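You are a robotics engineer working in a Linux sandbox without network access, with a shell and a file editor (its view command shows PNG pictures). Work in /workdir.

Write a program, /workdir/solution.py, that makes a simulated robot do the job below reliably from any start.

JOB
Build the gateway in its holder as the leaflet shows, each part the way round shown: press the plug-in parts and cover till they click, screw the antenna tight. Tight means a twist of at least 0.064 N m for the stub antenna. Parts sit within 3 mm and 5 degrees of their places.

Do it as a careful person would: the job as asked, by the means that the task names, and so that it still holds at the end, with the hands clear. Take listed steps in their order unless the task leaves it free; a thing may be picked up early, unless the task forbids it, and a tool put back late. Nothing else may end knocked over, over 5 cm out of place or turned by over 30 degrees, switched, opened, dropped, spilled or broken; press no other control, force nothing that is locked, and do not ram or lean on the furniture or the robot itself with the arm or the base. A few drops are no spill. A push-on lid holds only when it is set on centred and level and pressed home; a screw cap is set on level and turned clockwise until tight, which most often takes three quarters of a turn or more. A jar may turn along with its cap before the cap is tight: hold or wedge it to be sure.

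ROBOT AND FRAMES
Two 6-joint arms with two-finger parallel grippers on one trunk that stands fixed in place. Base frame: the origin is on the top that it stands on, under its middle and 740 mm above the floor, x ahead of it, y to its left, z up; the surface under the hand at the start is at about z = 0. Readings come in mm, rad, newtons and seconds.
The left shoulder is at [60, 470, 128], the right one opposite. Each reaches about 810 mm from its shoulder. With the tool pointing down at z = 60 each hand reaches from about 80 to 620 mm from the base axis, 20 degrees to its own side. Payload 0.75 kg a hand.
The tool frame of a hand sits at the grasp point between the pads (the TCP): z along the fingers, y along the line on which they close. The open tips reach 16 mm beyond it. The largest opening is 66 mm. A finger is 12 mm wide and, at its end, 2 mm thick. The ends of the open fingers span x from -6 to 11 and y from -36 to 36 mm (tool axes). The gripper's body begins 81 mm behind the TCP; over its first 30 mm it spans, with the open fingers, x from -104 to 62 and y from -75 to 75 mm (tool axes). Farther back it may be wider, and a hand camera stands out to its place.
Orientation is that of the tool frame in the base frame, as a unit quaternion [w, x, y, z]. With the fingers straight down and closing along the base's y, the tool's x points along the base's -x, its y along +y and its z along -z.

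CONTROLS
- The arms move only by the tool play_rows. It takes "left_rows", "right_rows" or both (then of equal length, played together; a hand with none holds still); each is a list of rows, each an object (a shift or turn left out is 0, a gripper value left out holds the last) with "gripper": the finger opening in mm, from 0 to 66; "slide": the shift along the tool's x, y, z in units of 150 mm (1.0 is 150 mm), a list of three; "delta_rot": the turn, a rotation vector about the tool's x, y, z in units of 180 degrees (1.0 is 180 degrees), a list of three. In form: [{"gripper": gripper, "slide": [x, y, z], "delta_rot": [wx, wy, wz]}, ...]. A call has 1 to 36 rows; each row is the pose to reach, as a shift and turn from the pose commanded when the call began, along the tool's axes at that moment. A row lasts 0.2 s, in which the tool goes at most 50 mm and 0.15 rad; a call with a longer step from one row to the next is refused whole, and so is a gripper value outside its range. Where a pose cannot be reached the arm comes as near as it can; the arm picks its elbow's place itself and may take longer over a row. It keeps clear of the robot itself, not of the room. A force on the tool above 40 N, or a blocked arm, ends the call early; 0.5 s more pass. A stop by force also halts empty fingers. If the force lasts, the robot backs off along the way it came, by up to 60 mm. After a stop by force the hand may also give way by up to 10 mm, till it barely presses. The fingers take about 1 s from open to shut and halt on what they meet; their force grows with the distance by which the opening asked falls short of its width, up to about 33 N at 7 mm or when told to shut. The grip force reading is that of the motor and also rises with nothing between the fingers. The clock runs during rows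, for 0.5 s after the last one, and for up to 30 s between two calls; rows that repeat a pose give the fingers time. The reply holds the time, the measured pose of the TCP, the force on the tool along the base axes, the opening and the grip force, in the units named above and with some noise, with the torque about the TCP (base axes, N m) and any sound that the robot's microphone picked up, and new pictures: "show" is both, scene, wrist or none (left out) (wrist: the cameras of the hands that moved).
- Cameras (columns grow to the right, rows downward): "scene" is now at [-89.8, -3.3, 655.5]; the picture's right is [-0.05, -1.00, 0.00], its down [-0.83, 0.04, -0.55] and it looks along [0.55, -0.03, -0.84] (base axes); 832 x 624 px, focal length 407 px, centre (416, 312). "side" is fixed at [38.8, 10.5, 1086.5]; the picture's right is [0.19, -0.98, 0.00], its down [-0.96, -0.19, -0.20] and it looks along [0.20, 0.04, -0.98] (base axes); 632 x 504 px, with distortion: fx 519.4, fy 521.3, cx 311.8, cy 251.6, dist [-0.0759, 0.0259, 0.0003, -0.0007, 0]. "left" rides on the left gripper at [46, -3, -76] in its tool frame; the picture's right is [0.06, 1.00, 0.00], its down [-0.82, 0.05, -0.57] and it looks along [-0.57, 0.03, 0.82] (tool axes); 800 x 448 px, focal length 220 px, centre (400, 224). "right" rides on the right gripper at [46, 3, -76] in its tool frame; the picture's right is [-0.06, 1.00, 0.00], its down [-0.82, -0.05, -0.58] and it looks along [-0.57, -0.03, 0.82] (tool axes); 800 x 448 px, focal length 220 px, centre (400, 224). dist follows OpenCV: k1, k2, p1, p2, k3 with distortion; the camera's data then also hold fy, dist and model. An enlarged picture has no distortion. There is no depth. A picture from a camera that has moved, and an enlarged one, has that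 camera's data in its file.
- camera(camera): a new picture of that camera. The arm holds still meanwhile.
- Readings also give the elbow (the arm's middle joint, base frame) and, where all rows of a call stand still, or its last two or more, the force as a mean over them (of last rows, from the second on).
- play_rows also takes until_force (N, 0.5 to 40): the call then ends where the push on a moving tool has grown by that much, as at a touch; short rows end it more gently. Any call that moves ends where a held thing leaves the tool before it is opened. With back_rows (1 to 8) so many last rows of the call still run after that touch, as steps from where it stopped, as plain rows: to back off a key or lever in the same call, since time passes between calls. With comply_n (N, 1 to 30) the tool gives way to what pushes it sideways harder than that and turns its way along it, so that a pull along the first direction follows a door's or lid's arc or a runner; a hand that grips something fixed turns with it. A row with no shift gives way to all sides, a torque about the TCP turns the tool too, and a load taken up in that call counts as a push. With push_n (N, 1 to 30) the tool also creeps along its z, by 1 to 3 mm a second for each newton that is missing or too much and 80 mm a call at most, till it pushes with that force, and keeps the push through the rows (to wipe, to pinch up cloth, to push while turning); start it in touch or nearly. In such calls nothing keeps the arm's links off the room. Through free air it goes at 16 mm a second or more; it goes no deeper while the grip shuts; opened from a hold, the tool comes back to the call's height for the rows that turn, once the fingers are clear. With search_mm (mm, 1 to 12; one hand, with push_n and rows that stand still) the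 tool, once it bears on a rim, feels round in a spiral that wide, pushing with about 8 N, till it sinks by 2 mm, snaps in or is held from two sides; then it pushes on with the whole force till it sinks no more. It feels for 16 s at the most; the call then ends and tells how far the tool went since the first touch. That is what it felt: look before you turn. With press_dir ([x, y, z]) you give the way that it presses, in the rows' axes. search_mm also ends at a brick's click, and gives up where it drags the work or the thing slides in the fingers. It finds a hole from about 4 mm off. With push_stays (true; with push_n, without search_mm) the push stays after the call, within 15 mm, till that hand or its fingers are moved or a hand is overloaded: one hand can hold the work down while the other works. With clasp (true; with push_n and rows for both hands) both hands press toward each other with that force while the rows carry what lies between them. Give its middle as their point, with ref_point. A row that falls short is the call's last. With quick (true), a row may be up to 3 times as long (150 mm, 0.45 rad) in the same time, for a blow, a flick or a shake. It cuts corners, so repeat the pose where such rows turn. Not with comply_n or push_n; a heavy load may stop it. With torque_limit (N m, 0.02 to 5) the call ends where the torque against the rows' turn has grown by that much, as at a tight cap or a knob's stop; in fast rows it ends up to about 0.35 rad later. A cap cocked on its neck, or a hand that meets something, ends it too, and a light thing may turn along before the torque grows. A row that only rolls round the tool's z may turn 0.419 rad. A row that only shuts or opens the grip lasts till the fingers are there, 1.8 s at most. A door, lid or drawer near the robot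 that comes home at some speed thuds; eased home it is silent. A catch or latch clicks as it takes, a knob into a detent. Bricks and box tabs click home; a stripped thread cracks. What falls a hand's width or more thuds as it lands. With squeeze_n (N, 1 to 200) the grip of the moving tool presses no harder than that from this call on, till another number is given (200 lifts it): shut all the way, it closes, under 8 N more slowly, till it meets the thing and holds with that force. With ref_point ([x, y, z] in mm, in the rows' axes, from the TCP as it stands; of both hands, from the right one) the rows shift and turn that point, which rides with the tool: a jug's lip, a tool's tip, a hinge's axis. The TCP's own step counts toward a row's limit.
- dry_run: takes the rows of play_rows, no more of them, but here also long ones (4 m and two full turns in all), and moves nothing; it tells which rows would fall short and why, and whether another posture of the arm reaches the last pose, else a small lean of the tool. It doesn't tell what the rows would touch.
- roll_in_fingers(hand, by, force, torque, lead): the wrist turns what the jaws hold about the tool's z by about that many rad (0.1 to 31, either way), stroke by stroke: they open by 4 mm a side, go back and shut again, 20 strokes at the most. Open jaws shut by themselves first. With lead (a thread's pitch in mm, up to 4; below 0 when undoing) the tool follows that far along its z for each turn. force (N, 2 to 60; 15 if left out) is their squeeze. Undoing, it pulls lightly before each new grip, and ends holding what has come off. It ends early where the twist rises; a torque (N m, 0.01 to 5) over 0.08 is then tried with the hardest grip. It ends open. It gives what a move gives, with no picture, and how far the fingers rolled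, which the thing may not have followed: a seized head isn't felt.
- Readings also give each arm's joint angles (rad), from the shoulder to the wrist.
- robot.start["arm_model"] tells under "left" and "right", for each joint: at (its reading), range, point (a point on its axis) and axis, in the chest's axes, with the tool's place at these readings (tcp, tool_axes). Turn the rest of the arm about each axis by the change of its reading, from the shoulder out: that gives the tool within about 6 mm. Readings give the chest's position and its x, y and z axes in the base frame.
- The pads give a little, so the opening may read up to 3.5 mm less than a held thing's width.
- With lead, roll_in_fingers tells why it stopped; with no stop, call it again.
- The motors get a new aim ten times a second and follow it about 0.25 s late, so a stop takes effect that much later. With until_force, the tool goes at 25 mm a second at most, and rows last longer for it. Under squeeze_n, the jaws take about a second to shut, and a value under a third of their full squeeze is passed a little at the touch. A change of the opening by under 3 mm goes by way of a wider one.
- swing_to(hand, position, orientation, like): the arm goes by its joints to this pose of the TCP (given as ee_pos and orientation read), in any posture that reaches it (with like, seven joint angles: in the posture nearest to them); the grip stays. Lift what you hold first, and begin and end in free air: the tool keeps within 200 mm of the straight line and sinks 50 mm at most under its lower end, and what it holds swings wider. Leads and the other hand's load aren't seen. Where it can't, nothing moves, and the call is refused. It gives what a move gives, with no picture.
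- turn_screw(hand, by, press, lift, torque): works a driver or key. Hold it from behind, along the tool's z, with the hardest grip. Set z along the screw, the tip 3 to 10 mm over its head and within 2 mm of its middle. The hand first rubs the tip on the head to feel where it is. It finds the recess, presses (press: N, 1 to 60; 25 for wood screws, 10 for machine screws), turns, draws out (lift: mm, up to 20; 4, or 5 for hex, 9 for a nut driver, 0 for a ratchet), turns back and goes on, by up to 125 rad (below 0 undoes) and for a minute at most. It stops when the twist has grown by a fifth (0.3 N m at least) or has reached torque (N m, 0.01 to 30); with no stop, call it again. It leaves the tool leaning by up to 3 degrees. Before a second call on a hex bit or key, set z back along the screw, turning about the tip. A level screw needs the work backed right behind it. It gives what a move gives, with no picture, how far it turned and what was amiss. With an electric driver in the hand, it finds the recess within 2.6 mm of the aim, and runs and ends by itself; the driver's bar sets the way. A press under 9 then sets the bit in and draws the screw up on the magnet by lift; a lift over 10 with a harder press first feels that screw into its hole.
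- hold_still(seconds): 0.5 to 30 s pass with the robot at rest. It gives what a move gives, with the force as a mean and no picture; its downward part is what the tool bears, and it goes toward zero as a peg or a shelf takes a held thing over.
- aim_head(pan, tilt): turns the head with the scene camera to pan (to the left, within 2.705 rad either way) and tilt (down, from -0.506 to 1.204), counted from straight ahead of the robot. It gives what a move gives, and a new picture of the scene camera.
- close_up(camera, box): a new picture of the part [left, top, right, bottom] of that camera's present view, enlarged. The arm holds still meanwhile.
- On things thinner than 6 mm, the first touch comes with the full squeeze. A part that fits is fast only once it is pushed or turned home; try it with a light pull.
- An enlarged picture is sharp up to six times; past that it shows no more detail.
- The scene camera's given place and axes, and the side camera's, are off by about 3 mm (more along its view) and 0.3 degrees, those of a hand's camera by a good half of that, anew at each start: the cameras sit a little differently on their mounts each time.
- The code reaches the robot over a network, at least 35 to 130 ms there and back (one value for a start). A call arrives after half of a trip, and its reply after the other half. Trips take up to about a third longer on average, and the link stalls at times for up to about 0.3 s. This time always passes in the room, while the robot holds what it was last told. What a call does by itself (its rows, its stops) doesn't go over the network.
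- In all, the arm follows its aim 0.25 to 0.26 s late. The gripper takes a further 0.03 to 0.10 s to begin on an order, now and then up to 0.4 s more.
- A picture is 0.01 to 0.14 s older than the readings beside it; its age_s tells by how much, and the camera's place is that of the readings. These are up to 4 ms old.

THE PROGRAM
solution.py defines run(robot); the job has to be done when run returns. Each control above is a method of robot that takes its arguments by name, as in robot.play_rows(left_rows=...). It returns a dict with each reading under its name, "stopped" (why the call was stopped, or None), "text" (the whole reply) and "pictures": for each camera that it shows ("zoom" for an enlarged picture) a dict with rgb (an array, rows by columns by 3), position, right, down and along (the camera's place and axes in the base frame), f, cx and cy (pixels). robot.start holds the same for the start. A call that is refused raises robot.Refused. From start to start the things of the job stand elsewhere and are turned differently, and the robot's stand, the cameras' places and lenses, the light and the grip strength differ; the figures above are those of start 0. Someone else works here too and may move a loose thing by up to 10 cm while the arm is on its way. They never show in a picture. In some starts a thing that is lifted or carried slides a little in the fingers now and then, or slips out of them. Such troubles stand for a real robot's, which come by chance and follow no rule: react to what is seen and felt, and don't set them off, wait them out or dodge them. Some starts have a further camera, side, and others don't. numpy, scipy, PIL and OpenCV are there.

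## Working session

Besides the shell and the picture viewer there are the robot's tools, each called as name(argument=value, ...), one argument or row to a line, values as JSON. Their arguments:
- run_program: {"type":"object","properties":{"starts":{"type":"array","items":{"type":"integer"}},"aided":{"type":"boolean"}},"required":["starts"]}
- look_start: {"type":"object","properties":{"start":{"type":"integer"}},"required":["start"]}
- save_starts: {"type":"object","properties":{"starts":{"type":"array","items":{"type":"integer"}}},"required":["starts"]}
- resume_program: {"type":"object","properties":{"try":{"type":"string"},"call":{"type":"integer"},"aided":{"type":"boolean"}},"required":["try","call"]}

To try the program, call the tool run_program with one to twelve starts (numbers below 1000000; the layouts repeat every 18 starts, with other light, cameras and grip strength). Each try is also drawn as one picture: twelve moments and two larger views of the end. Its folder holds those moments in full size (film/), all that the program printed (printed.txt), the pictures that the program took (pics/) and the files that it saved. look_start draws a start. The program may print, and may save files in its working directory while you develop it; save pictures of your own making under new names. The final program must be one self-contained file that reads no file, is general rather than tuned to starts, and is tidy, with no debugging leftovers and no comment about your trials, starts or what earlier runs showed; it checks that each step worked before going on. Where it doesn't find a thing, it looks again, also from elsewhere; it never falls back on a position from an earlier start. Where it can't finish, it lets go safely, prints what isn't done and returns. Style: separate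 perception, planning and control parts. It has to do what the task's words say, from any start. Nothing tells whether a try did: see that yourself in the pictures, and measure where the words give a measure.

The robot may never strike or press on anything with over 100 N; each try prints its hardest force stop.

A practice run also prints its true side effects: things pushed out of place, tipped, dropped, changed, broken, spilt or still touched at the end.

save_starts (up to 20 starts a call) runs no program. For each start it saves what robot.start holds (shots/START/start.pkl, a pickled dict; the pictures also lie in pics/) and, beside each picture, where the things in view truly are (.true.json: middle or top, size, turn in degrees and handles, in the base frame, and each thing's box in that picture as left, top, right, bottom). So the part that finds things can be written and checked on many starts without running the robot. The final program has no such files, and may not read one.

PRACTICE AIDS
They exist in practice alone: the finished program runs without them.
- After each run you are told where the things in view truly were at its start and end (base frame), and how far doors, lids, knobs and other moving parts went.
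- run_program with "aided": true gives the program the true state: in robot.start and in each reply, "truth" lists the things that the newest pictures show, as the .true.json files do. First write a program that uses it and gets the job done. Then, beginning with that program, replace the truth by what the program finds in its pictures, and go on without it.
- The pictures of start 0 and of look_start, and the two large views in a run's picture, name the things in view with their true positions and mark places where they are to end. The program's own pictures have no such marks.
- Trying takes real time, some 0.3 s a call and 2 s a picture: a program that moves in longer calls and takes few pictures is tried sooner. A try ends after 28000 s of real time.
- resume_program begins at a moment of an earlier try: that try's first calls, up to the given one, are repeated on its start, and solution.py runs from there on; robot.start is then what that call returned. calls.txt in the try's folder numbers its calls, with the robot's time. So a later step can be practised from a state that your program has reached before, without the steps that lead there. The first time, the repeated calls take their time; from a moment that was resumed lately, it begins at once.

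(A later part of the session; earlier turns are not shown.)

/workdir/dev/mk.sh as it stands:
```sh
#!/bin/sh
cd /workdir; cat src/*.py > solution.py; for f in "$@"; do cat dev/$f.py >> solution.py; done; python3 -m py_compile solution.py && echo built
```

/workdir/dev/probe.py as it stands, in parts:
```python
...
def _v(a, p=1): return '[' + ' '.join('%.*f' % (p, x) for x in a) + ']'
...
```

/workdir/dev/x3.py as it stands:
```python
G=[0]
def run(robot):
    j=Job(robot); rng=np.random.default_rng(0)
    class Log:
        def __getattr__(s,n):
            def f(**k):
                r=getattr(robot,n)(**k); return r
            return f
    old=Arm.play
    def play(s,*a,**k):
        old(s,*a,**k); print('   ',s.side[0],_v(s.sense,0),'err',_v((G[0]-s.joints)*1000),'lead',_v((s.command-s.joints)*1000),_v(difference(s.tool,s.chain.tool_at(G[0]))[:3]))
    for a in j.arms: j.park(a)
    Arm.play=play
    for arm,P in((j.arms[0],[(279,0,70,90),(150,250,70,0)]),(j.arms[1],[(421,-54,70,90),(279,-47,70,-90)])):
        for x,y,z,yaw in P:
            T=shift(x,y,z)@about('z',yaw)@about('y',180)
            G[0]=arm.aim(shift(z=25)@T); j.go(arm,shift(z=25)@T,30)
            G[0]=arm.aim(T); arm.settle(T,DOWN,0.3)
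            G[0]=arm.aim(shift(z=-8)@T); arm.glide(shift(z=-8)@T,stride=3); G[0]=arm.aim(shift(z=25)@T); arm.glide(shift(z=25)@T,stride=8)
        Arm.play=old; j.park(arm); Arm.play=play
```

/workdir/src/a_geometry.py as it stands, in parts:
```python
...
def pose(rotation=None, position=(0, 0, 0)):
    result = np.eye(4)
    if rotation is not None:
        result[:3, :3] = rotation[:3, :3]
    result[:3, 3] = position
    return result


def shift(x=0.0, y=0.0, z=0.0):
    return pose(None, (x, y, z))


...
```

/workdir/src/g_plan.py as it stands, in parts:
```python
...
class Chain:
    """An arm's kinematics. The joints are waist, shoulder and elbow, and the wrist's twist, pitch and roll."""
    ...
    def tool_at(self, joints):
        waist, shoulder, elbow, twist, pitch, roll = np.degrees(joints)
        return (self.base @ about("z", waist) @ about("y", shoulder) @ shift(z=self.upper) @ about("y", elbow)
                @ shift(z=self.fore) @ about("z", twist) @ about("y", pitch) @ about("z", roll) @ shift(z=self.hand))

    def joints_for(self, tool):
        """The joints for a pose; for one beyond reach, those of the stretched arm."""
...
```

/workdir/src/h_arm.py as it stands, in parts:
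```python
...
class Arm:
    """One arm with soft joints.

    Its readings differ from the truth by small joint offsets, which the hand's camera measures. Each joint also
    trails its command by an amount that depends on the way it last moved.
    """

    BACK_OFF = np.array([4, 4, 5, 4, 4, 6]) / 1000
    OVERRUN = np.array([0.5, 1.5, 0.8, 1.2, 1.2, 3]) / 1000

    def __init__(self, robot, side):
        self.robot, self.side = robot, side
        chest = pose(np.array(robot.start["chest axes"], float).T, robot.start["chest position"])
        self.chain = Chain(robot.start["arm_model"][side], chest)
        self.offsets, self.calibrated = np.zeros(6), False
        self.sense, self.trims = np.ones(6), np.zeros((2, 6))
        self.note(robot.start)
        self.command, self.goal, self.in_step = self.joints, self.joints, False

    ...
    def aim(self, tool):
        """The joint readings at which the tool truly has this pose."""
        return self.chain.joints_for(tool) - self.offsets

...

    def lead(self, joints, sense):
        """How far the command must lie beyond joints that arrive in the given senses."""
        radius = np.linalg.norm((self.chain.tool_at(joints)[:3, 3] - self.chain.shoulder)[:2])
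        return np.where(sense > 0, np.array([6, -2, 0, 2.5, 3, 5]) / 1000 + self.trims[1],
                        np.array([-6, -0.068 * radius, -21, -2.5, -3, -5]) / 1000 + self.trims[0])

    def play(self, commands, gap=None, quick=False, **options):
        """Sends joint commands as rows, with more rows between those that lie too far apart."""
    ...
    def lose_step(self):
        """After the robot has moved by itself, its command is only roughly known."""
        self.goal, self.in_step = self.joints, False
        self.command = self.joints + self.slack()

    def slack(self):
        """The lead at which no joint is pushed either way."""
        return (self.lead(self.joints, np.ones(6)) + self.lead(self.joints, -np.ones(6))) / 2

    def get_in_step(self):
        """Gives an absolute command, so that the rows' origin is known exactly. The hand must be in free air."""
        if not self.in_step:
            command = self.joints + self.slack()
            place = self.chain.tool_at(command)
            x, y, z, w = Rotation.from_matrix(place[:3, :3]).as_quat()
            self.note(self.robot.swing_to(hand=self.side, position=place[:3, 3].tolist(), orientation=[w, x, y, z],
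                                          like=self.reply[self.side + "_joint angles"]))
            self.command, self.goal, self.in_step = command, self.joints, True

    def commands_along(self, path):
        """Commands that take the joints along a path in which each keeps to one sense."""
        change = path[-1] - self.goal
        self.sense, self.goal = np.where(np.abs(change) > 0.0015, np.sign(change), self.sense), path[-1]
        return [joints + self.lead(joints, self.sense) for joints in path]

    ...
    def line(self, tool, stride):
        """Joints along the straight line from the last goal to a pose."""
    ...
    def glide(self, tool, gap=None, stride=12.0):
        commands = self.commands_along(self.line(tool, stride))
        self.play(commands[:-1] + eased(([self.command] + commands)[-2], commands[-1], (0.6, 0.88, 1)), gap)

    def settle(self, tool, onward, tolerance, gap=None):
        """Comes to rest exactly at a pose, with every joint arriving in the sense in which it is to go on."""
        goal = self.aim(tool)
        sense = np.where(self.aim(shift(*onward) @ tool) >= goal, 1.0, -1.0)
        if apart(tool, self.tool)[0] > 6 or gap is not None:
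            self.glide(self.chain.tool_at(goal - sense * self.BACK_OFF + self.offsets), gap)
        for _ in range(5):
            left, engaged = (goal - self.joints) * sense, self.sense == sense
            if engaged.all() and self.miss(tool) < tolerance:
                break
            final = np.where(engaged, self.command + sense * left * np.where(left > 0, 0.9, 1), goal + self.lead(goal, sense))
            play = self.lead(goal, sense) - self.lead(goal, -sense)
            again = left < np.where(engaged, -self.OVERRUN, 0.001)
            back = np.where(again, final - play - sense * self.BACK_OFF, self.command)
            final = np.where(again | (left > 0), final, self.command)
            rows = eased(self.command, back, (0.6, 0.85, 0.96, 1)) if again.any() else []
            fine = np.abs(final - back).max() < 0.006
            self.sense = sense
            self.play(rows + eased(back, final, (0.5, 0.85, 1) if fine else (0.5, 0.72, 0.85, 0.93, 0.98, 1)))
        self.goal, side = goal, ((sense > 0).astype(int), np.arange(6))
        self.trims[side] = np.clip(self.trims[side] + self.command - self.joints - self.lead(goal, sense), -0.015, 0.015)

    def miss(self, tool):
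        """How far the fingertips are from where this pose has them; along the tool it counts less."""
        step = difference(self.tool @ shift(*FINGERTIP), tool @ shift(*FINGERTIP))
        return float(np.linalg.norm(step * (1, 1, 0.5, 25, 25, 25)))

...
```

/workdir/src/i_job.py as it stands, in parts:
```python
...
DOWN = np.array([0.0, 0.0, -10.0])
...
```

```bash
cd /workdir; cat runs/015_start0/printed.txt | head -80; cat dev/explib.py; ls runs
```

```text
    l [-1 1 -1 1 -1 -1] err [6.0 -2.8 -1.1 -2.6 5.1 3.6] lead [0.0 -4.8 -22.1 -0.1 2.1 -1.4] [-2.1 -1.7 -1.8]
    l [-1 1 1 -1 -1 -1] err [6.3 -1.3 2.4 0.7 -2.9 13.2] lead [-3.7 -7.3 -2.6 -5.8 -1.9 2.2] [-3.1 -1.4 0.0]
    l [1 1 1 1 -1 1] err [-1.0 -5.4 3.1 -0.5 -2.1 1.9] lead [5.0 -11.4 0.2 2.0 -3.7 6.9] [0.6 0.2 -1.9]
    l [1 1 1 1 -1 1] err [0.1 -0.2 -6.4 -1.2 4.1 -6.7] lead [5.1 -11.6 -6.5 1.3 0.6 0.0] [-0.2 0.9 -2.0]
    l [1 1 1 1 -1 1] err [-1.1 -2.1 2.0 3.1 3.4 3.9] lead [4.0 -13.5 -4.5 4.4 3.9 3.9] [0.4 -1.0 -0.5]
    l [1 1 1 1 -1 1] err [2.6 10.0 -8.2 -0.9 6.4 -2.9] lead [6.6 -3.5 -12.9 3.2 10.3 0.7] [-1.2 -0.2 2.8]
    l [1 1 1 1 -1 1] err [-2.3 -4.3 6.9 -3.2 -5.9 -1.6] lead [4.0 -8.7 -6.0 0.9 4.4 1.9] [1.8 0.4 -0.2]
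 28.9  settle x6 [1.8 0.4 -0.2][0.2 -0.1 -0.0]
    l [1 1 1 1 -1 1] err [-2.3 1.4 2.3 -4.6 -3.2 -1.2] lead [1.8 -7.3 -3.7 -3.6 1.2 0.7] [1.9 0.8 1.4]
    l [1 -1 -1 1 1 1] err [-1.4 0.8 3.4 -3.3 -1.1 -0.9] lead [2.7 -34.5 -17.6 -2.3 1.9 1.0] [1.5 -0.0 1.4]
    l [-1 -1 1 1 -1 1] err [3.0 -1.4 7.2 -3.8 -8.8 6.7] lead [-3.0 -17.5 1.2 -2.8 -4.4 8.6] [0.2 -0.6 1.6]
    l [-1 1 1 -1 -1 -1] err [4.2 8.5 14.5 3.5 -15.6 6.3] lead [-5.8 -4.2 3.5 -3.0 -7.1 -4.7] [-0.5 -3.0 5.7]
    l [1 1 1 1 -1 1] err [-0.6 5.4 -5.5 4.9 4.9 -1.3] lead [3.4 0.3 -3.5 5.9 -0.7 0.6] [-0.9 0.4 -0.1]
    l [1 1 1 1 -1 1] err [3.7 -1.8 2.1 -6.6 2.0 1.4] lead [7.2 -2.1 -1.4 -1.3 1.3 3.3] [0.6 -0.9 0.1]
    l [1 1 1 1 -1 1] err [-3.0 -0.6 -4.6 5.7 1.1 -2.1] lead [3.8 -2.6 -6.2 4.5 2.4 1.0] [-0.8 1.3 -1.3]
    l [1 1 1 1 -1 1] err [0.6 0.4 4.0 -0.4 0.1 -5.2] lead [4.4 -1.6 -2.2 3.5 1.4 -2.1] [0.5 -1.4 1.1]
    l [1 1 1 1 -1 1] err [-1.2 -2.2 0.1 0.4 -2.3 -1.5] lead [3.1 -3.9 -2.5 4.3 -1.1 -3.5] [0.0 0.6 -0.5]
 50.1  settle x6 [0.0 0.6 -0.5][0.2 0.1 0.0]
    l [1 1 1 1 -1 1] err [-4.8 -1.4 4.2 0.0 -2.8 -2.8] lead [-1.7 -5.3 1.7 4.3 -3.9 -6.3] [1.4 -0.4 0.7]
    l [1 -1 -1 1 1 1] err [-4.6 0.2 5.8 -3.3 -2.6 -1.1] lead [-1.5 -16.0 -15.2 1.0 0.4 -4.6] [2.1 -0.7 1.6]
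    r [1 1 -1 1 -1 -1] err [-7.4 4.7 -30.7 -2.1 24.1 -4.5] lead [-1.4 2.7 -51.7 0.4 21.1 -9.5] [-4.4 1.8 -6.6]
    r [-1 1 1 -1 -1 -1] err [4.2 -2.3 -4.8 3.5 -1.1 1.0] lead [-5.8 -8.3 -9.8 -3.0 -0.1 -10.0] [1.3 -3.1 -2.7]
    r [1 1 1 1 -1 1] err [-3.3 -0.8 2.4 2.3 2.2 -6.3] lead [2.7 -9.1 -7.4 4.8 2.2 -1.3] [-0.4 1.6 0.3]
    r [1 1 1 1 -1 1] err [2.7 -4.5 -3.9 -0.9 -5.6 8.5] lead [5.5 -12.8 -11.5 3.7 -3.4 7.2] [-0.5 -2.6 -3.6]
    r [1 1 1 1 -1 1] err [-1.0 4.2 4.3 -4.9 7.9 1.0] lead [4.2 -8.6 -7.3 -0.3 5.0 7.3] [0.7 3.1 3.6]
    r [1 1 1 1 -1 1] err [0.1 -6.2 2.8 3.4 -4.8 -8.7] lead [4.3 -15.3 -4.9 3.1 0.2 -1.6] [0.1 -1.0 -2.6]
    r [1 1 1 1 -1 1] err [-1.2 7.6 -3.0 -1.7 -0.5 4.6] lead [3.1 -7.7 -8.1 1.0 0.2 3.0] [-1.0 0.4 3.3]
 77.2  settle x6 [-1.0 0.4 3.3][0.2 -0.1 0.3]
    r [1 1 1 1 -1 1] err [-1.1 -2.7 4.7 -2.0 -1.9 4.8] lead [2.0 -10.4 -3.4 -1.0 -1.7 7.8] [-0.4 1.1 -0.1]
    r [1 -1 -1 1 1 1] err [-1.0 -1.2 5.1 -1.7 0.2 -3.8] lead [2.0 -38.6 -15.9 -0.7 3.2 -0.8] [0.0 1.4 0.9]
    r [1 -1 1 1 -1 1] err [1.4 3.2 2.3 -0.1 0.8 4.3] lead [4.5 -29.2 -5.8 0.9 1.0 7.3] [1.0 0.5 2.2]
    r [-1 1 1 1 -1 -1] err [6.9 3.8 10.1 -5.5 -3.9 5.8] lead [-3.1 -7.9 -3.0 -0.5 0.3 -5.2] [3.1 1.1 4.7]
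    r [1 1 1 -1 -1 1] err [0.9 -1.2 1.4 4.0 -1.3 -6.0] lead [4.0 -9.5 -2.7 1.5 -0.7 -3.0] [1.1 -0.5 -0.2]
    r [1 1 1 -1 -1 1] err [-0.7 -2.3 -2.4 0.1 -1.6 5.0] lead [3.3 -10.6 -5.2 1.6 -2.1 2.0] [-0.8 -0.9 -1.8]
    r [1 1 1 -1 -1 1] err [3.6 4.2 2.8 -0.9 3.8 1.0] lead [6.8 -6.4 -2.4 0.7 1.8 2.5] [2.2 0.9 2.8]
    r [1 1 1 -1 -1 1] err [-0.6 0.5 -3.2 -2.7 1.5 -1.2] lead [5.9 -6.4 -5.9 -1.9 3.3 1.2] [-1.0 -0.2 -0.7]
    r [1 1 1 -1 -1 1] err [-1.6 -1.6 -4.7 3.4 3.2 -2.7] lead [4.2 -8.0 -10.6 1.7 6.5 -0.3] [-0.5 -0.7 -2.1]
 98.2  settle x6 [-0.5 -0.7 -2.1][-0.2 -0.1 0.0]
    r [1 1 1 -1 -1 1] err [-1.5 -0.1 8.4 -2.7 -9.5 -3.4] lead [2.8 -8.2 -2.2 -0.9 -3.0 -3.8] [-0.8 1.1 2.3]
    r [1 -1 -1 -1 1 1] err [-2.1 0.7 1.2 -1.3 0.6 1.1] lead [2.2 -31.7 -19.8 0.4 3.6 0.8] [-0.9 1.0 0.7]
import numpy as np, pickle, time, math
from scipy.spatial.transform import Rotation as Rot
from PIL import Image
np.set_printoptions(precision=2,suppress=True,linewidth=200)
def quat2R(q): return Rot.from_quat([q[1],q[2],q[3],q[0]]).as_matrix()
def R2quat(R):
    q=Rot.from_matrix(R).as_quat(); return [float(q[3]),float(q[0]),float(q[1]),float(q[2])]
def proj(c,p):
    d=np.array(p,float)-c['position']
    return np.array([c['cx']+c['f']*d@c['right']/(d@c['along']), c['cy']+c['f']*d@c['down']/(d@c['along'])])
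def Rz(a): return Rot.from_euler('z',a,degrees=True).as_matrix()
def Ry(a): return Rot.from_euler('y',a,degrees=True).as_matrix()
def Rx(a): return Rot.from_euler('x',a,degrees=True).as_matrix()
Rd=np.diag([-1.,1,-1])
class X:
    def __init__(s,robot):
        s.robot=robot; s.r=robot.start; s.log=[]
        s.cmd={h:(np.array(s.r[h+'_ee_pos']),quat2R(s.r[h+'_orientation'])) for h in('left','right')}
        s.n=0
    def rec(s,r,tag=''):
        s.n+=1
        if 'left_ee_pos' in r: s.r=r
        s.log.append(dict(n=s.n,tag=tag,cmd=dict(s.cmd),r={k:v for k,v in s.r.items() if k!='pictures'},pics={c:{k:v for k,v in p.items() if k!='rgb'} for c,p in r.get('pictures',{}).items()}))
        return r
    def save(s): pickle.dump(s.log,open('log.pkl','wb'))
    def pose(s,h): return np.array(s.r[h+'_ee_pos']),quat2R(s.r[h+'_orientation'])
    def swing(s,h,p,R):
        r=s.robot.swing_to(hand=h,position=[float(v) for v in p],orientation=R2quat(R)); s.cmd[h]=(np.array(p,float),R); return s.rec(r,'swing')
    def move(s,h,p=None,R=None,grip=None,step=30,rstep=0.14,hold=0,tag='',**kw):
        p0,R0=s.cmd[h]; p=p0 if p is None else np.array(p,float); R=R0 if R is None else R
        d=R0.T@(p-p0); w=Rot.from_matrix(R0.T@R).as_rotvec()
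        n=max(1,int(math.ceil(np.linalg.norm(d)/step)),int(math.ceil(np.linalg.norm(w)/rstep)))
        rows=[]
        for i in list(range(1,n+1))+[n]*hold:
            row=dict(slide=(d*i/n/150).tolist(),delta_rot=(w*i/n/np.pi).tolist())
            if grip is not None: row['gripper']=float(grip)
            rows.append(row)
        r=s.robot.play_rows(**{h+'_rows':rows},**kw); s.cmd[h]=(p,R)
        if r['stopped']: print('STOP',r['stopped'])
        return s.rec(r,tag)
    def cam(s,c,tag=''): return s.rec(s.robot.camera(camera=c),tag)['pictures'][c]
    def zoom(s,c,box,tag=''): return s.rec(s.robot.close_up(camera=c,box=[int(round(b)) for b in box]),tag)['pictures']['zoom']
    def show(s,h,tag=''):
        p,R=s.pose(h); pc,Rc=s.cmd[h]
        print(tag,'t',s.r['time_s'],'pos',p,'err',p-pc,'rot',np.degrees(Rot.from_matrix(R@Rc.T).as_rotvec()),'F',s.r[h+'_wrist_force'],'gap',s.r[h+'_finger_gap'],s.r[h+'_finger_force'])
    def truth(s,name,r=None): return [t for t in (r or s.robot.start)['truth'] if t['name']==name]
class Kin:
    J=[0,1,3,4,5,6]
    def __init__(s,start,h):
        m=start['arm_model'][h]; o=np.array(start['chest position'],float)
        s.at=np.array(m['at'])[s.J]; s.lim=np.array(m['range'])[s.J]
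        s.pt=np.array(m['point'])[s.J]+o; s.ax=np.array(m['axis'])[s.J]; s.ax/=np.linalg.norm(s.ax,axis=1)[:,None]
        s.p0=np.array(m['tcp'])+o; s.R0=Rot.from_matrix(np.array(m['tool_axes']).T).as_matrix()
    def fk(s,q,jac=False):
        R=np.eye(3); t=np.zeros(3); A=[];P=[]
        Rs=Rot.from_rotvec(s.ax*(q-s.at)[:,None]).as_matrix()
        for i in range(6):
            A.append(R@s.ax[i]); P.append(R@s.pt[i]+t)
            t=t+R@(s.pt[i]-Rs[i]@s.pt[i]); R=R@Rs[i]
        p=R@s.p0+t; Rt=R@s.R0
        if not jac: return p,Rt
        A=np.array(A); return p,Rt,np.vstack([np.cross(A,p-np.array(P)).T,A.T])
    def ik(s,p,R,q):
        q=np.array(q,float)
        W=np.diag([1,1,1,150,150,150.])
        for _ in range(60):
            pc,Rc,J=s.fk(q,True); e=W@np.r_[p-pc,Rot.from_matrix(R@Rc.T).as_rotvec()]
            if np.abs(e).max()<1e-3: break
            J=W@J; d=np.linalg.solve(J.T@J+4*np.eye(6),J.T@e); q+=d*min(1,0.5/np.abs(d).max())
        return q,np.abs(e).max()
class X2(X):
    def __init__(s,robot):
        X.__init__(s,robot); s.K={h:Kin(robot.start,h) for h in('left','right')}
    def q(s,h): return np.array(s.r[h+'_joint angles'])[Kin.J]
    def solve(s,h,p,R):
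        k=s.K[h]; sg=1 if h=='right' else -1
        az=np.arctan2(p[1]+sg*470,p[0]-60)*sg
        best=None
        for q6 in (-2,0,2):
            q,e=k.ik(p,R,[az,0.2,1.5,0,1.4,q6]); q[5]=(q[5]+np.pi)%(2*np.pi)-np.pi
            if e<0.1 and (q>k.lim[:,0]).all() and (q<k.lim[:,1]).all(): return q
        return None
    def play(s,h,poses,grip=None,tag='',**kw):
        while poses:
            ch,poses=poses[:36],poses[36:]
            p0,R0=s.cmd[h]; rows=[]
            for p,R in ch:
                row=dict(slide=(R0.T@(p-p0)/150).tolist(),delta_rot=(Rot.from_matrix(R0.T@R).as_rotvec()/np.pi).tolist())
                if grip is not None: row['gripper']=float(grip)
                rows.append(row)
            r=s.robot.play_rows(**{h+'_rows':rows},**kw); s.cmd[h]=ch[-1]
            if r['stopped']: print('STOP',r['stopped'])
            s.rec(r,tag)
        return r
    def goto(s,h,p,R,grip=None,quick=True):
        k=s.K[h]; q1=s.solve(h,np.array(p,float),R)
        if q1 is None: print('no ik',p); return None
        p0,R0=s.cmd[h]
        q0,_=k.ik(p0,R0,s.q(h))
        n=1
        while True:
            P=[(p0,R0)]
            for i in range(1,n+1):
                f=i/n; pp,RR=k.fk(q0+(q1-q0)*f); pp[2]=max(pp[2],p0[2]+(p[2]-p0[2])*f); P.append((pp,RR))
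            if all(np.linalg.norm(a[0]-b[0])<(60 if quick else 45) and Rot.from_matrix(a[1].T@b[1]).magnitude()<(0.4 if quick else 0.14) for a,b in zip(P,P[1:])): break
            n+=1
        return s.play(h,P[1:]+[P[-1]],grip,**(dict(quick=True) if quick else {}))
002_start7
003_start0
004_start0
004_start7
005_start0
006_start0
006_start11
007_start9
008_start0
009_start0
010_start0
011_start0
011_start1
011_start2
011_start3
011_start4
011_start5
011_start6
011_start7
011_start8
012_start0
013_start0
014_start0
015_start0
```

View /workdir/start0/pics/000_scene.png

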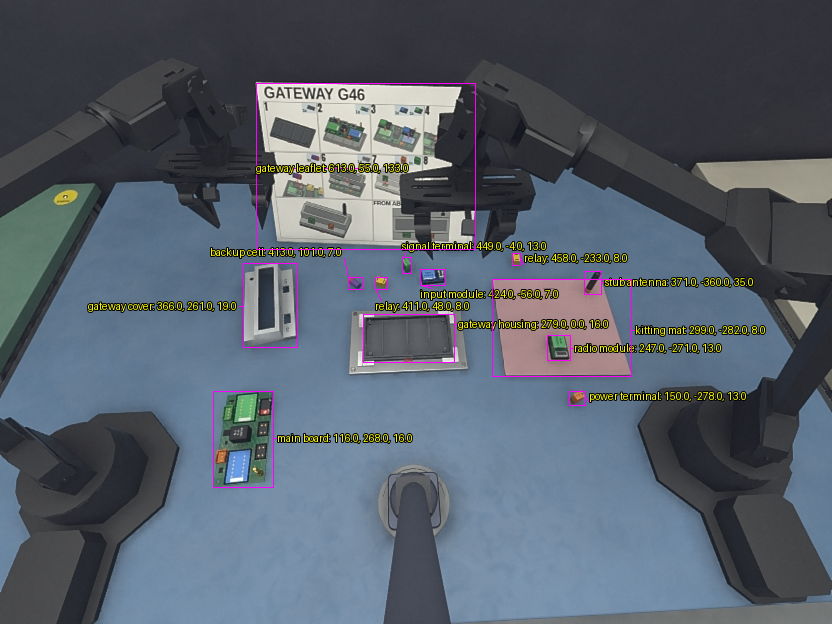

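```bash
cd /workdir; cat dev/lib.py dev/dl.py; cat > dev/t12.py <<'E'
import sys; sys.path.insert(0,'dev')
from lib import *
import pickle
L=pickle.load(open('runs/010_start0/log.pkl','rb'))
st=pickle.load(open('shots/0/start.pkl','rb'))
chest=pose(np.array(st['chest axes'],float).T,st['chest position'])
np.set_printoptions(precision=1,suppress=True,linewidth=200)
h='left'; ch=Chain(st['arm_model'][h],chest)
def rd(r):
    w,x,y,z=r[h+'_orientation']; return pose(Rotation.from_quat([x,y,z,w]).as_matrix(),r[h+'_ee_pos'])
print(L[5]['r'][h+'_orientation'],L[5]['r'][h+'_ee_pos'],L[5]['r'][h+'_joint angles'])
q0=None
for e in L:
    if e['tag'] in('noop','stair0','side','side2'):
        p,R=e['cmd'][h]; c=ch.joints_for(pose(R,p)); q=ch.joints_for(rd(e['r'])); qr=np.array(e['r'][h+'_joint angles'])[[0,1,3,4,5,6]]
        if q0 is None: q0=c; r0=qr-q; P0=p
        print(e['tag'],(c-q0)*1000,(q-q0)*1000,(q-c)*1000,np.array(e['r'][h+'_ee_pos'])-p,(qr-r0-q)*1000)
E
python3 dev/t12.py
```

```text
import sys; sys.path.insert(0,'/workdir/dev')
from dl import *
import time
for f in sorted(glob.glob('/workdir/src/*.py')): exec(compile(open(f).read(),f,'exec'))
KINDS={'gateway leaflet':LEAFLET,'gateway housing':HOLDER,'main board':BOARD,'gateway cover':COVER,'radio module':RADIO,'input module':INPUT,'relay':RELAY,'backup cell':CELL,'signal terminal':SIGNAL,'power terminal':POWER,'stub antenna':ANTENNA}
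def rgb(view): return np.clip(view.smooth,0,255).astype(np.uint8)
def overlay(view,m,T,others=(),scale=1,crop=False,spacing=3,im=None,text=None):
    e=Edges(view,m,T,others,spacing); im=rgb(view) if im is None else im
    if scale!=1: im=cv2.resize(im,None,fx=scale,fy=scale,interpolation=cv2.INTER_CUBIC)
    if len(e.points)==0: return im
    u=view.project(apply(T,e.points)); f,s=e.search(T,3); r,_=e.misfit(T,f)
    for a,ss,rr in zip(u,s,r):
        cv2.circle(im,tuple(np.round((a*scale-.5)*16).astype(int)),8,(0,255,255) if ss>.15 and abs(rr)<1.5 else (255,0,255),-1,cv2.LINE_AA,4)
    if crop:
        lo=np.maximum((u.min(0)-15)*scale,0).astype(int); hi=((u.max(0)+15)*scale).astype(int); im=im[lo[1]:hi[1],lo[0]:hi[0]].copy()
    if text: cv2.putText(im,text,(2,11),0,.4,(255,255,255),1,cv2.LINE_AA)
    return im
def tile(ims,out,W=1600):
    rows=[];cur=[];w=0
    for im in ims:
        if w+im.shape[1]>W and cur: rows.append(cur);cur=[];w=0
        cur.append(im); w+=im.shape[1]
    rows.append(cur); H=sum(max(i.shape[0] for i in r) for r in rows)
    S=np.zeros((H,max(sum(i.shape[1] for i in r) for r in rows),3),np.uint8); y=0
    for r in rows:
        x=0
        for im in r: S[y:y+im.shape[0],x:x+im.shape[1]]=im; x+=im.shape[1]
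        y+=max(i.shape[0] for i in r)
    Image.fromarray(S).save(out)
import numpy as np, json, pickle, glob, cv2
from PIL import Image
from explib import *
def loadpic(path):
    j=json.load(open(path[:-4]+'.json')); j={k:(np.array(v) if isinstance(v,list) else v) for k,v in j.items()}
    j['rgb']=np.array(Image.open(path).convert('RGB')); return j
def runpics(run):
    """pictures of an experiment with the log entry that took them"""
    L=pickle.load(open(f'/workdir/runs/{run}/log.pkl','rb'))
    files=sorted(f for f in glob.glob(f'/workdir/runs/{run}/pics/*.png') if not f.split('/')[-1].startswith('000'))
    E=[e for e in L if e['pics']]
    assert len(E)==len(files),(len(E),len(files))
    return list(zip(files,E))
def truth(start):
    seen={}
    for f in sorted(glob.glob(f'/workdir/shots/{start%18}/pics/*.true.json')):
        for t in json.load(open(f))['things']: seen[(t['name'],tuple(t['centre']))]=t
    return list(seen.values())
def Tof(R,p):
    T=np.eye(4); T[:3,:3]=R; T[:3,3]=p; return T
def ortho(c,T,x0,x1,y0,y1,z,s,grid=10):
    xs=np.arange(x0,x1,1/s); ys=np.arange(y1,y0,-1/s); X_,Y_=np.meshgrid(xs,ys)
    P=np.stack([X_,Y_,X_*0+z],-1)@T[:3,:3].T+T[:3,3]-c['position']
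    d=P@c['along']; u=c['cx']+c['f']*(P@c['right'])/d-.5; v=c['cy']+c['f']*(P@c['down'])/d-.5
    im=cv2.remap(c['rgb'],u.astype('f4'),v.astype('f4'),cv2.INTER_CUBIC)
    if grid:
        ov=im.copy()
        for x in np.arange(np.ceil(x0/grid)*grid,x1,grid):
            i=int(round((x-x0)*s)); cv2.line(ov,(i,0),(i,im.shape[0]),(255,255,0),1); cv2.putText(im,'%g'%x,(i+2,12),0,.4,(255,255,255))
        for y in np.arange(np.ceil(y0/grid)*grid,y1,grid):
            i=int(round((y1-y)*s)); cv2.line(ov,(0,i),(im.shape[1],i),(255,255,0),1); cv2.putText(im,'%g'%y,(2,i-2),0,.4,(255,255,255))
        im=cv2.addWeighted(im,.72,ov,.28,0)
    return im
[-0.003, 0.0, 1.0, 0.005] [278.1, 131.0, 85.9] [1.0, 0.243, 0.0, 1.737, -0.002, 1.173, 1.0]
noop [0. 0. 0. 0. 0. 0.] [-3.4  6.2  5.8  2.2 -1.4 -4.3] [-3.4  6.2  5.8  2.2 -1.4 -4.3] [-1.8  1.  -4.1] [-0.  0.  0.  0.  0.  0.]
noop [0. 0. 0. 0. 0. 0.] [-2.8  6.7  5.1  0.4 -0.1 -2.9] [-2.8  6.7  5.1  0.4 -0.1 -2.9] [-1.9  1.  -4.1] [-0.6 -0.5  0.7  1.8 -1.3 -1.3]
noop [0. 0. 0. 0. 0. 0.] [-2.8  6.8  5.3  0.4 -0.4 -2.9] [-2.8  6.8  5.3  0.4 -0.4 -2.9] [-1.9  1.  -4.2] [-0.6 -0.6  0.5  1.8 -1.  -1.3]
noop [0. 0. 0. 0. 0. 0.] [-2.7  6.7  5.9  0.4 -0.9 -2.8] [-2.7  6.7  5.9  0.4 -0.9 -2.8] [-1.9  1.1 -4.3] [-0.8  0.5 -0.   1.8 -0.6 -1.5]
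noop [0. 0. 0. 0. 0. 0.] [-2.7  6.8  6.   0.4 -1.2 -2.8] [-2.7  6.8  6.   0.4 -1.2 -2.8] [-1.9  1.1 -4.4] [-0.8  0.4 -0.2  1.8 -0.3 -1.5]
noop [0. 0. 0. 0. 0. 0.] [-2.5  6.7  6.6  0.4 -1.6 -2.7] [-2.5  6.7  6.6  0.4 -1.6 -2.7] [-1.9  1.2 -4.5] [-0.9  0.5 -0.7  1.8  0.1 -1.6]
noop [0. 0. 0. 0. 0. 0.] [-2.8  7.8  6.7  1.6 -1.2 -3.4] [-2.8  7.8  6.7  1.6 -1.2 -3.4] [-1.9  1.4 -5. ] [-2.6 -0.7  0.2  2.6 -0.3 -2.9]
noop [0. 0. 0. 0. 0. 0.] [-1.8  8.5  6.4 -0.2 -0.5 -1.7] [-1.8  8.5  6.4 -0.2 -0.5 -1.7] [-1.9  1.5 -5.2] [-3.6 -1.3  0.4  4.5 -0.9 -4.5]
noop [0. 0. 0. 0. 0. 0.] [-1.7  8.5  7.2 -0.2 -1.2 -1.6] [-1.7  8.5  7.2 -0.2 -1.2 -1.6] [-1.9  1.6 -5.4] [-3.7 -1.3 -0.3  4.5 -0.2 -4.7]
stair0 [ 2.1  1.6 -2.4  0.   0.8  2.1] [-1.8  8.1  8.9 -0.2 -2.5 -1.7] [-3.9  6.4 11.3 -0.2 -3.3 -3.8] [-3.1  1.8 -5.7] [-3.6  1.1 -2.   4.5  1.1 -4.5]
stair0 [ 4.1  3.3 -4.8  0.   1.5  4.1] [-2.2  8.3  8.9  2.8 -2.2 -1.3] [-6.3  5.  13.8  2.8 -3.7 -5.4] [-3.8  2.1 -5.8] [-3.2  0.9 -2.1  1.4  0.8 -8. ]
stair0 [ 6.2  4.9 -7.3  0.   2.3  6.2] [ 1.6  8.3  8.6  2.8 -1.9  2.5] [-4.6  3.3 15.9  2.8 -4.2 -3.7] [-3.5  2.9 -5.7] [-10.    0.9  -1.8   1.4   2.4 -15.7]
stair0 [ 8.2  6.6 -9.7  0.   3.1  8.2] [ 1.6  8.3  8.6  2.8 -1.9  2.5] [-6.7  1.7 18.3  2.8 -5.  -5.8] [-4.5  2.9 -5.7] [-12.    0.9  -1.8   1.4   2.4 -15.7]
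stair0 [ 10.3   8.3 -12.1   0.    3.9  10.3] [ 2.6 12.6  6.   1.6  2.   4. ] [-7.7  4.3 18.1  1.6 -1.9 -6.3] [-5.4  3.1 -6.7] [-13.    0.6  -0.1   2.6  -0.4 -17.3]
stair0 [ 12.3   9.9 -14.6   0.    4.7  12.3] [ 5.4 14.6  3.3  1.6  2.6  6.8] [-6.9  4.6 17.9  1.6 -2.1 -5.5] [-5.1  3.2 -6.8] [-17.8  -0.4   0.5   2.6  -1.  -23.1]
stair0 [ 10.3   8.3 -12.1   0.    3.9  10.3] [ 6.3 15.2  2.4  1.7  2.9  7.6] [-4.   7.  14.5  1.7 -0.9 -2.7] [-3.7  3.2 -6.8] [-19.7   0.9  -0.5   2.5  -1.4 -23.9]
stair0 [ 8.2  6.6 -9.7  0.   3.1  8.2] [ 6.2 15.8  1.2  1.7  3.5  7.5] [-2.   9.2 10.9  1.7  0.5 -0.7] [-2.6  3.  -6.7] [-19.6   0.4   0.6   2.6  -2.  -23.8]
stair0 [ 6.2  4.9 -7.3  0.   2.3  6.2] [ 6.1 16.   0.8  1.7  3.7  7.4] [-0.1 11.1  8.1  1.7  1.4  1.2] [-1.6  2.9 -6.7] [-19.5   0.1   1.    2.6  -2.1 -23.7]
stair0 [ 4.1  3.3 -4.8  0.   1.5  4.1] [ 6.2 17.  -0.2  1.7  3.8  7.6] [ 2.1 13.7  4.6  1.7  2.2  3.4] [-0.4  2.7 -6.8] [-19.6  -0.8   0.1   2.6  -2.2 -23.8]
stair0 [ 2.1  1.6 -2.4  0.   0.8  2.1] [ 5.7 15.8  1.5  2.3  0.5  6.8] [ 3.6 14.2  3.9  2.3 -0.3  4.7] [ 0.6  2.5 -6.8] [-19.1   0.3  -1.6   1.9   1.1 -23. ]
stair0 [0. 0. 0. 0. 0. 0.] [ 5.2 16.3  1.1  2.2  0.3  4.3] [ 5.2 16.3  1.1  2.2  0.3  4.3] [ 1.5  2.3 -6.9] [-17.6  -0.1   0.7   2.    0.2 -18.6]
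stair0 [-2.1 -1.6  2.4  0.  -0.8 -2.1] [ 3.7 16.6  5.8  2.8 -0.2  2.6] [ 5.8 18.2  3.5  2.8  0.5  4.7] [ 1.3  3.2 -8.3] [-16.1  -0.4   1.    1.4  -1.2 -15.9]
stair0 [-4.2 -3.3  4.8  0.  -1.5 -4.2] [ 2.2 15.7 10.8  0.9 -3.2  1.9] [ 6.4 19.   6.   0.9 -1.7  6. ] [ 1.   3.5 -9.3] [-10.6   0.4   0.    3.3  -0.2 -13.1]
stair0 [-6.2 -4.9  7.2  0.  -2.3 -6.2] [ 1.4 15.3 12.1  0.9 -4.2  1. ] [ 7.6 20.2  5.   0.9 -1.9  7.3] [ 1.6  3.5 -9.5] [ -9.8   0.8  -1.3   3.3  -1.3 -10.3]
stair0 [-8.3 -6.5  9.5  0.  -3.  -8.3] [-2.4 14.7 17.4  0.8 -8.8 -2.7] [ 5.9 21.2  7.9  0.8 -5.8  5.6] [  0.9   3.3 -10.7] [-3.   1.4 -1.6  3.4  2.4 -3.6]
stair0 [-10.4  -8.1  11.9   0.   -3.7 -10.4] [-3.  15.7 17.1  0.1 -6.7 -3.1] [ 7.4 23.9  5.2  0.1 -3.   7.4] [  1.4   3.4 -11. ] [-0.4  0.4 -1.2  4.1  0.3 -1.2]
stair0 [-12.5  -9.7  14.2   0.   -4.5 -12.5] [-9.  15.4 17.6 -0.  -6.9 -8.9] [ 3.6 25.1  3.4 -0.  -2.4  3.6] [  0.3   2.2 -11. ] [10.5 -1.2  0.2  4.2  0.5  8.7]
stair0 [-10.4  -8.1  11.9   0.   -3.7 -10.4] [-9.  14.8 18.  -0.  -6.8 -9. ] [ 1.4 23.   6.2 -0.  -3.1  1.4] [ -0.8   2.3 -10.9] [10.6 -0.7 -0.2  4.2  0.4  8.7]
stair0 [-8.3 -6.5  9.5  0.  -3.  -8.3] [-8.9 14.6 18.4 -0.  -6.9 -8.9] [-0.6 21.1  8.9 -0.  -3.9 -0.6] [ -1.8   2.4 -10.9] [10.5 -0.4 -0.6  4.2  0.5  8.6]
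stair0 [-6.2 -4.9  7.2  0.  -2.3 -6.2] [-8.8 14.3 18.8 -0.  -7.1 -8.8] [-2.5 19.2 11.6 -0.  -4.8 -2.5] [ -2.8   2.5 -10.9] [10.4 -0.2 -0.9  4.2  0.6  8.5]
stair0 [-4.2 -3.3  4.8  0.  -1.5 -4.2] [-8.6 14.4 18.4 -0.  -6.7 -8.6] [-4.4 17.6 13.6 -0.  -5.2 -4.4] [ -3.7   2.5 -10.8] [10.1 -0.2 -0.5  4.2  0.2  8.3]
stair0 [-2.1 -1.6  2.4  0.  -0.8 -2.1] [-8.6 13.8 18.8  0.  -6.6 -6.7] [-6.6 15.4 16.4  0.  -5.8 -4.6] [ -4.8   2.6 -10.7] [10.2  0.4 -1.   4.2  1.1  4.4]
stair0 [0. 0. 0. 0. 0. 0.] [-6.5 13.8 18.1  0.1 -5.8 -4.5] [-6.5 13.8 18.1  0.1 -5.8 -4.5] [ -5.    3.  -10.5] [ 5.   0.4 -0.3  4.1  0.4  0.2]
side [ -3.    1.   -5.6 -17.2   5.3   6.8] [ -7.9  29.7  -5.7 -19.8   6.9   7.9] [-4.9 28.7 -0.2 -2.5  1.6  1.1] [ -2.9  -0.1 -11.6] [  8.5   0.5   0.6  47.    0.7 -24.2]
side [ 4.7  0.5 -9.3 -1.  -2.8 -7.4] [ 2.3 28.6 -6.2 -4.6 -3.  -7.9] [-2.4 28.1  3.1 -3.6 -0.3 -0.6] [ -2.5   0.9 -12.3] [-12.7  -0.4  -0.9  13.8  -0.4   5.6]
side [ -5.8 -16.3   0.2   9.7   6.7  -1. ] [-8.6 11.6 -0.6  4.4 10.1 -4.3] [-2.8 27.9 -0.8 -5.3  3.5 -3.3] [ -2.6   0.1 -11. ] [10.2 -0.4 -0.6 -3.1  0.4  0. ]
side [ -3.3  -6.4  11.  -12.1  -6.4  -2.2] [ -8.3  17.9  16.5 -13.9  -9.7  -6.6] [-5.  24.3  5.5 -1.8 -3.3 -4.4] [ -3.2   0.6 -11.3] [ 9.9  0.3 -0.6 32.1  1.2  4.3]
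side [  4.   -0.1  -7.6 -11.2  -5.8   1.8] [ -1.7  30.2 -12.3 -11.2   3.   -3.2] [-5.7 30.4 -4.7 -0.   8.8 -5. ] [ -2.8   0.  -11.1] [-3.7 -0.1  0.1 25.4 -1.4 -1. ]
side [-3.  -3.9 -1.4  3.4 -0.8  7. ] [-6.3 23.  -1.   0.2  4.1  5.7] [-3.3 26.8  0.5 -3.2  4.9 -1.4] [ -2.8   0.9 -11. ] [  4.9   0.2  -0.2   4.   -2.5 -19.9]
side [ 2.6 -1.2 -2.  -0.3 -1.8 -4.5] [ 1.  26.4 -3.3 -4.   0.7 -1.4] [-1.6 27.7 -1.3 -3.6  2.4  3.1] [ -1.8   0.3 -10.9] [-9.4  0.7  0.1 11.2 -0.1 -5.8]
side [ 1.9 -0.8 -4.   3.2 -7.6 -3.1] [-3.1 26.4 -6.3  0.9 -4.  -7.4] [-5.  27.2 -2.3 -2.3  3.6 -4.3] [ -2.7  -0.4 -10.5] [-2.3  0.8 -0.9  3.3  0.6  3.1]
side [ 6.9 -4.5  2.2 -2.4 -2.4 12.1] [ 0.9 20.9  3.4 -2.  -1.6  7.8] [-5.9 25.4  1.3  0.4  0.8 -4.4] [ -2.8   0.1 -10.6] [ -9.4   0.2   0.4   9.3   0.2 -24. ]
side [-2.5  1.6 -8.5 -4.6 -4.2  6.8] [ -7.3  31.3 -11.7  -5.2   2.5   0.7] [-4.8 29.7 -3.2 -0.6  6.7 -6. ] [ -2.6   0.2 -11.2] [  7.9   0.9  -0.5  16.4  -0.9 -12. ]
side2 [-0.6 -1.1  1.2  9.6 10.9  3.6] [-4.6 26.1  2.4  5.9 13.2  1. ] [-4.1 27.2  1.2 -3.7  2.3 -2.6] [ -3.    0.4 -11.2] [  1.2   1.1  -2.5  -6.7   1.4 -10.3]
side2 [ 9.2  3.7 -2.1 -1.9 -2.   0.4] [ 3.5 33.6 -5.6 -5.3  1.3 -2.4] [-5.8 29.9 -3.5 -3.3  3.3 -2.8] [ -2.9  -0.9 -11.2] [-13.9   0.5  -1.5  14.5   0.3  -3.9]
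side2 [-1.5 -4.5  4.1  2.8 -5.2 -0.5] [-8.4 20.5 10.3 -0.5 -9.1 -4.2] [-6.9 25.   6.2 -3.3 -3.9 -3.7] [ -4.1   0.1 -11.8] [10.  -0.3 -1.4  6.7  0.7 -0.1]
side2 [ -2.7  -1.4  -5.2  -3.7 -10.6   6.2] [-7.4 26.5 -5.8 -8.1 -6.5  1.9] [-4.7 27.9 -0.6 -4.4  4.1 -4.3] [ -3.3   0.  -11.2] [ 8.   0.6 -1.4 19.3  0.  -9.1]
side2 [-0.2 -8.2  0.2  0.3  5.4  5.5] [-3.5 20.8 -2.8 -2.2 11.9  3.4] [-3.2 29.  -3.  -2.6  6.5 -2.1] [ -2.3   0.3 -10.9] [  0.    0.4  -0.3   8.5  -1.4 -14.7]
side2 [  3.8   2.  -14.7 -18.6  -4.2   4.4] [ -0.1  29.4 -12.8 -20.7  -1.8   0.1] [-3.9 27.4  1.9 -2.1  2.4 -4.3] [ -2.9   0.8 -11.7] [-6.3  0.8 -2.3 46.   0.4 -9.4]
side2 [ -5.2  -0.2 -10.7  -3.8   5.1   2.7] [-10.3  27.3 -11.2  -4.2   7.6  -4.7] [-5.1 27.5 -0.5 -0.4  2.5 -7.4] [ -2.6   0.1 -11.1] [13.9 -0.1  1.  13.4 -0.1  0.4]
side2 [ 1.7  2.9 -5.5 -2.6  1.2  4.1] [-4.7 30.1 -4.  -2.9 -0.6 -1.6] [-6.4 27.2  1.4 -0.2 -1.8 -5.6] [ -2.9  -0.4 -11.4] [ 1.3  0.1  0.9 10.1 -0.8 -7.7]
side2 [ 8.4 -1.4 -5.2 -6.   0.9 -4.7] [ 1.1 22.9 -2.9 -5.2  2.  -6.9] [-7.3 24.3  2.4  0.8  1.2 -2.2] [ -3.5   0.1 -10.5] [-9.5  0.2  1.7 14.4 -1.5  4.6]
side2 [-0.8  1.6 -4.7 -4.  10.7  1.9] [-6.2 30.2 -5.6 -3.2 15.3 -2.9] [-5.4 28.6 -0.9  0.8  4.6 -4.8] [ -2.7   0.5 -11.3] [ 4.8 -0.   0.4 12.4  0.2 -4.3]
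```

```bash
cd /workdir; python3 - <<'E'
s=open('src/h_arm.py').read()
s=s.replace('''    BACK_OFF = np.array([4, 4, 5, 4, 4, 6]) / 1000
    OVERRUN = np.array([0.5, 1.5, 0.8, 1.2, 1.2, 3]) / 1000
''','''    RUN_UP = np.array([7, 7, 9, 7, 8, 6]) / 1000
''')
s=s.replace("self.sense, self.trims = np.ones(6), np.zeros((2, 6))","self.trims = np.zeros((2, 6))")
a=s.index("    def lead(self"); b=s.index("    def play(")
s=s[:a]+'''    def lead(self, joints, sense=0):
        """How far the command must lie beyond joints that arrive in the given senses; 0 pushes neither way."""
        radius = np.linalg.norm((self.chain.tool_at(joints)[:3, 3] - self.chain.shoulder)[:2])
        sag = np.array([0, -0.04 * radius, -10.5, 0, 0, 0]) / 1000
        friction = np.array([4.5, 0.027 * radius, 7.5, 2.5, 2.5, 4.5]) / 1000
        return sag + sense * friction + (self.trims[0] * (1 - sense) + self.trims[1] * (1 + sense)) / 2

'''+s[b:]
a=s.index("    def slack("); b=s.index("    def get_in_step")
s=s[:a]+s[b:]
s=s.replace("self.slack()","self.lead(self.joints)")
s=s.replace('''        self.sense, self.goal = np.where(np.abs(change) > 0.0015, np.sign(change), self.sense), path[-1]
        return [joints + self.lead(joints, self.sense) for joints in path]''','''        sense, self.goal = np.sign(change) * (np.abs(change) > 0.001), path[-1]
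        return [joints + self.lead(joints, sense) for joints in path]''')
a=s.index("    def settle("); b=s.index("    def miss(")
s=s[:a]+'''    def settle(self, tool, onward, tolerance, gap=None):
        """Comes to rest exactly at a pose, each time by the same short run-up in the sense in which it is to go on."""
        goal = self.aim(tool)
        sense = np.where(self.aim(shift(*onward) @ tool) > goal - 0.0005, 1, -1)
        command = goal + self.lead(goal, sense)
        swing = self.lead(goal, sense) - self.lead(goal, -sense) + sense * self.RUN_UP
        rows = self.commands_along(self.line(tool, 12))[:-1]
        for gain in (1, 0.6, 0.5, 0.4, 0.4, 0.4, 0):
            self.play(rows + [command - swing * share for share in (1, 1, 0.4, 0.12, 0)], gap)
            if self.miss(tool) < tolerance:
                break
            command, rows = command + gain * (goal - self.joints), []
        side = (sense > 0).astype(int), np.arange(6)
        self.trims[side] = np.clip(self.trims[side] + command - self.joints - self.lead(goal, sense), -0.012, 0.012)
        self.goal = goal

'''+s[b:]
open('src/h_arm.py','w').write(s)
s=open('dev/x3.py').read()
s=s.replace("s.side[0],_v(s.sense,0),","s.side[0],").replace("arm.settle(T,DOWN,0.3)","arm.settle(T,DOWN,0.1)").replace("shift(z=-8)","shift(z=-4)").replace("stride=3); G","stride=3); G[0]=arm.aim(shift(z=-20)@T); arm.glide(shift(z=-20)@T,stride=6); G")
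open('dev/x3.py','w').write(s)
E
dev/mk.sh probe x3
```

```text
built
```

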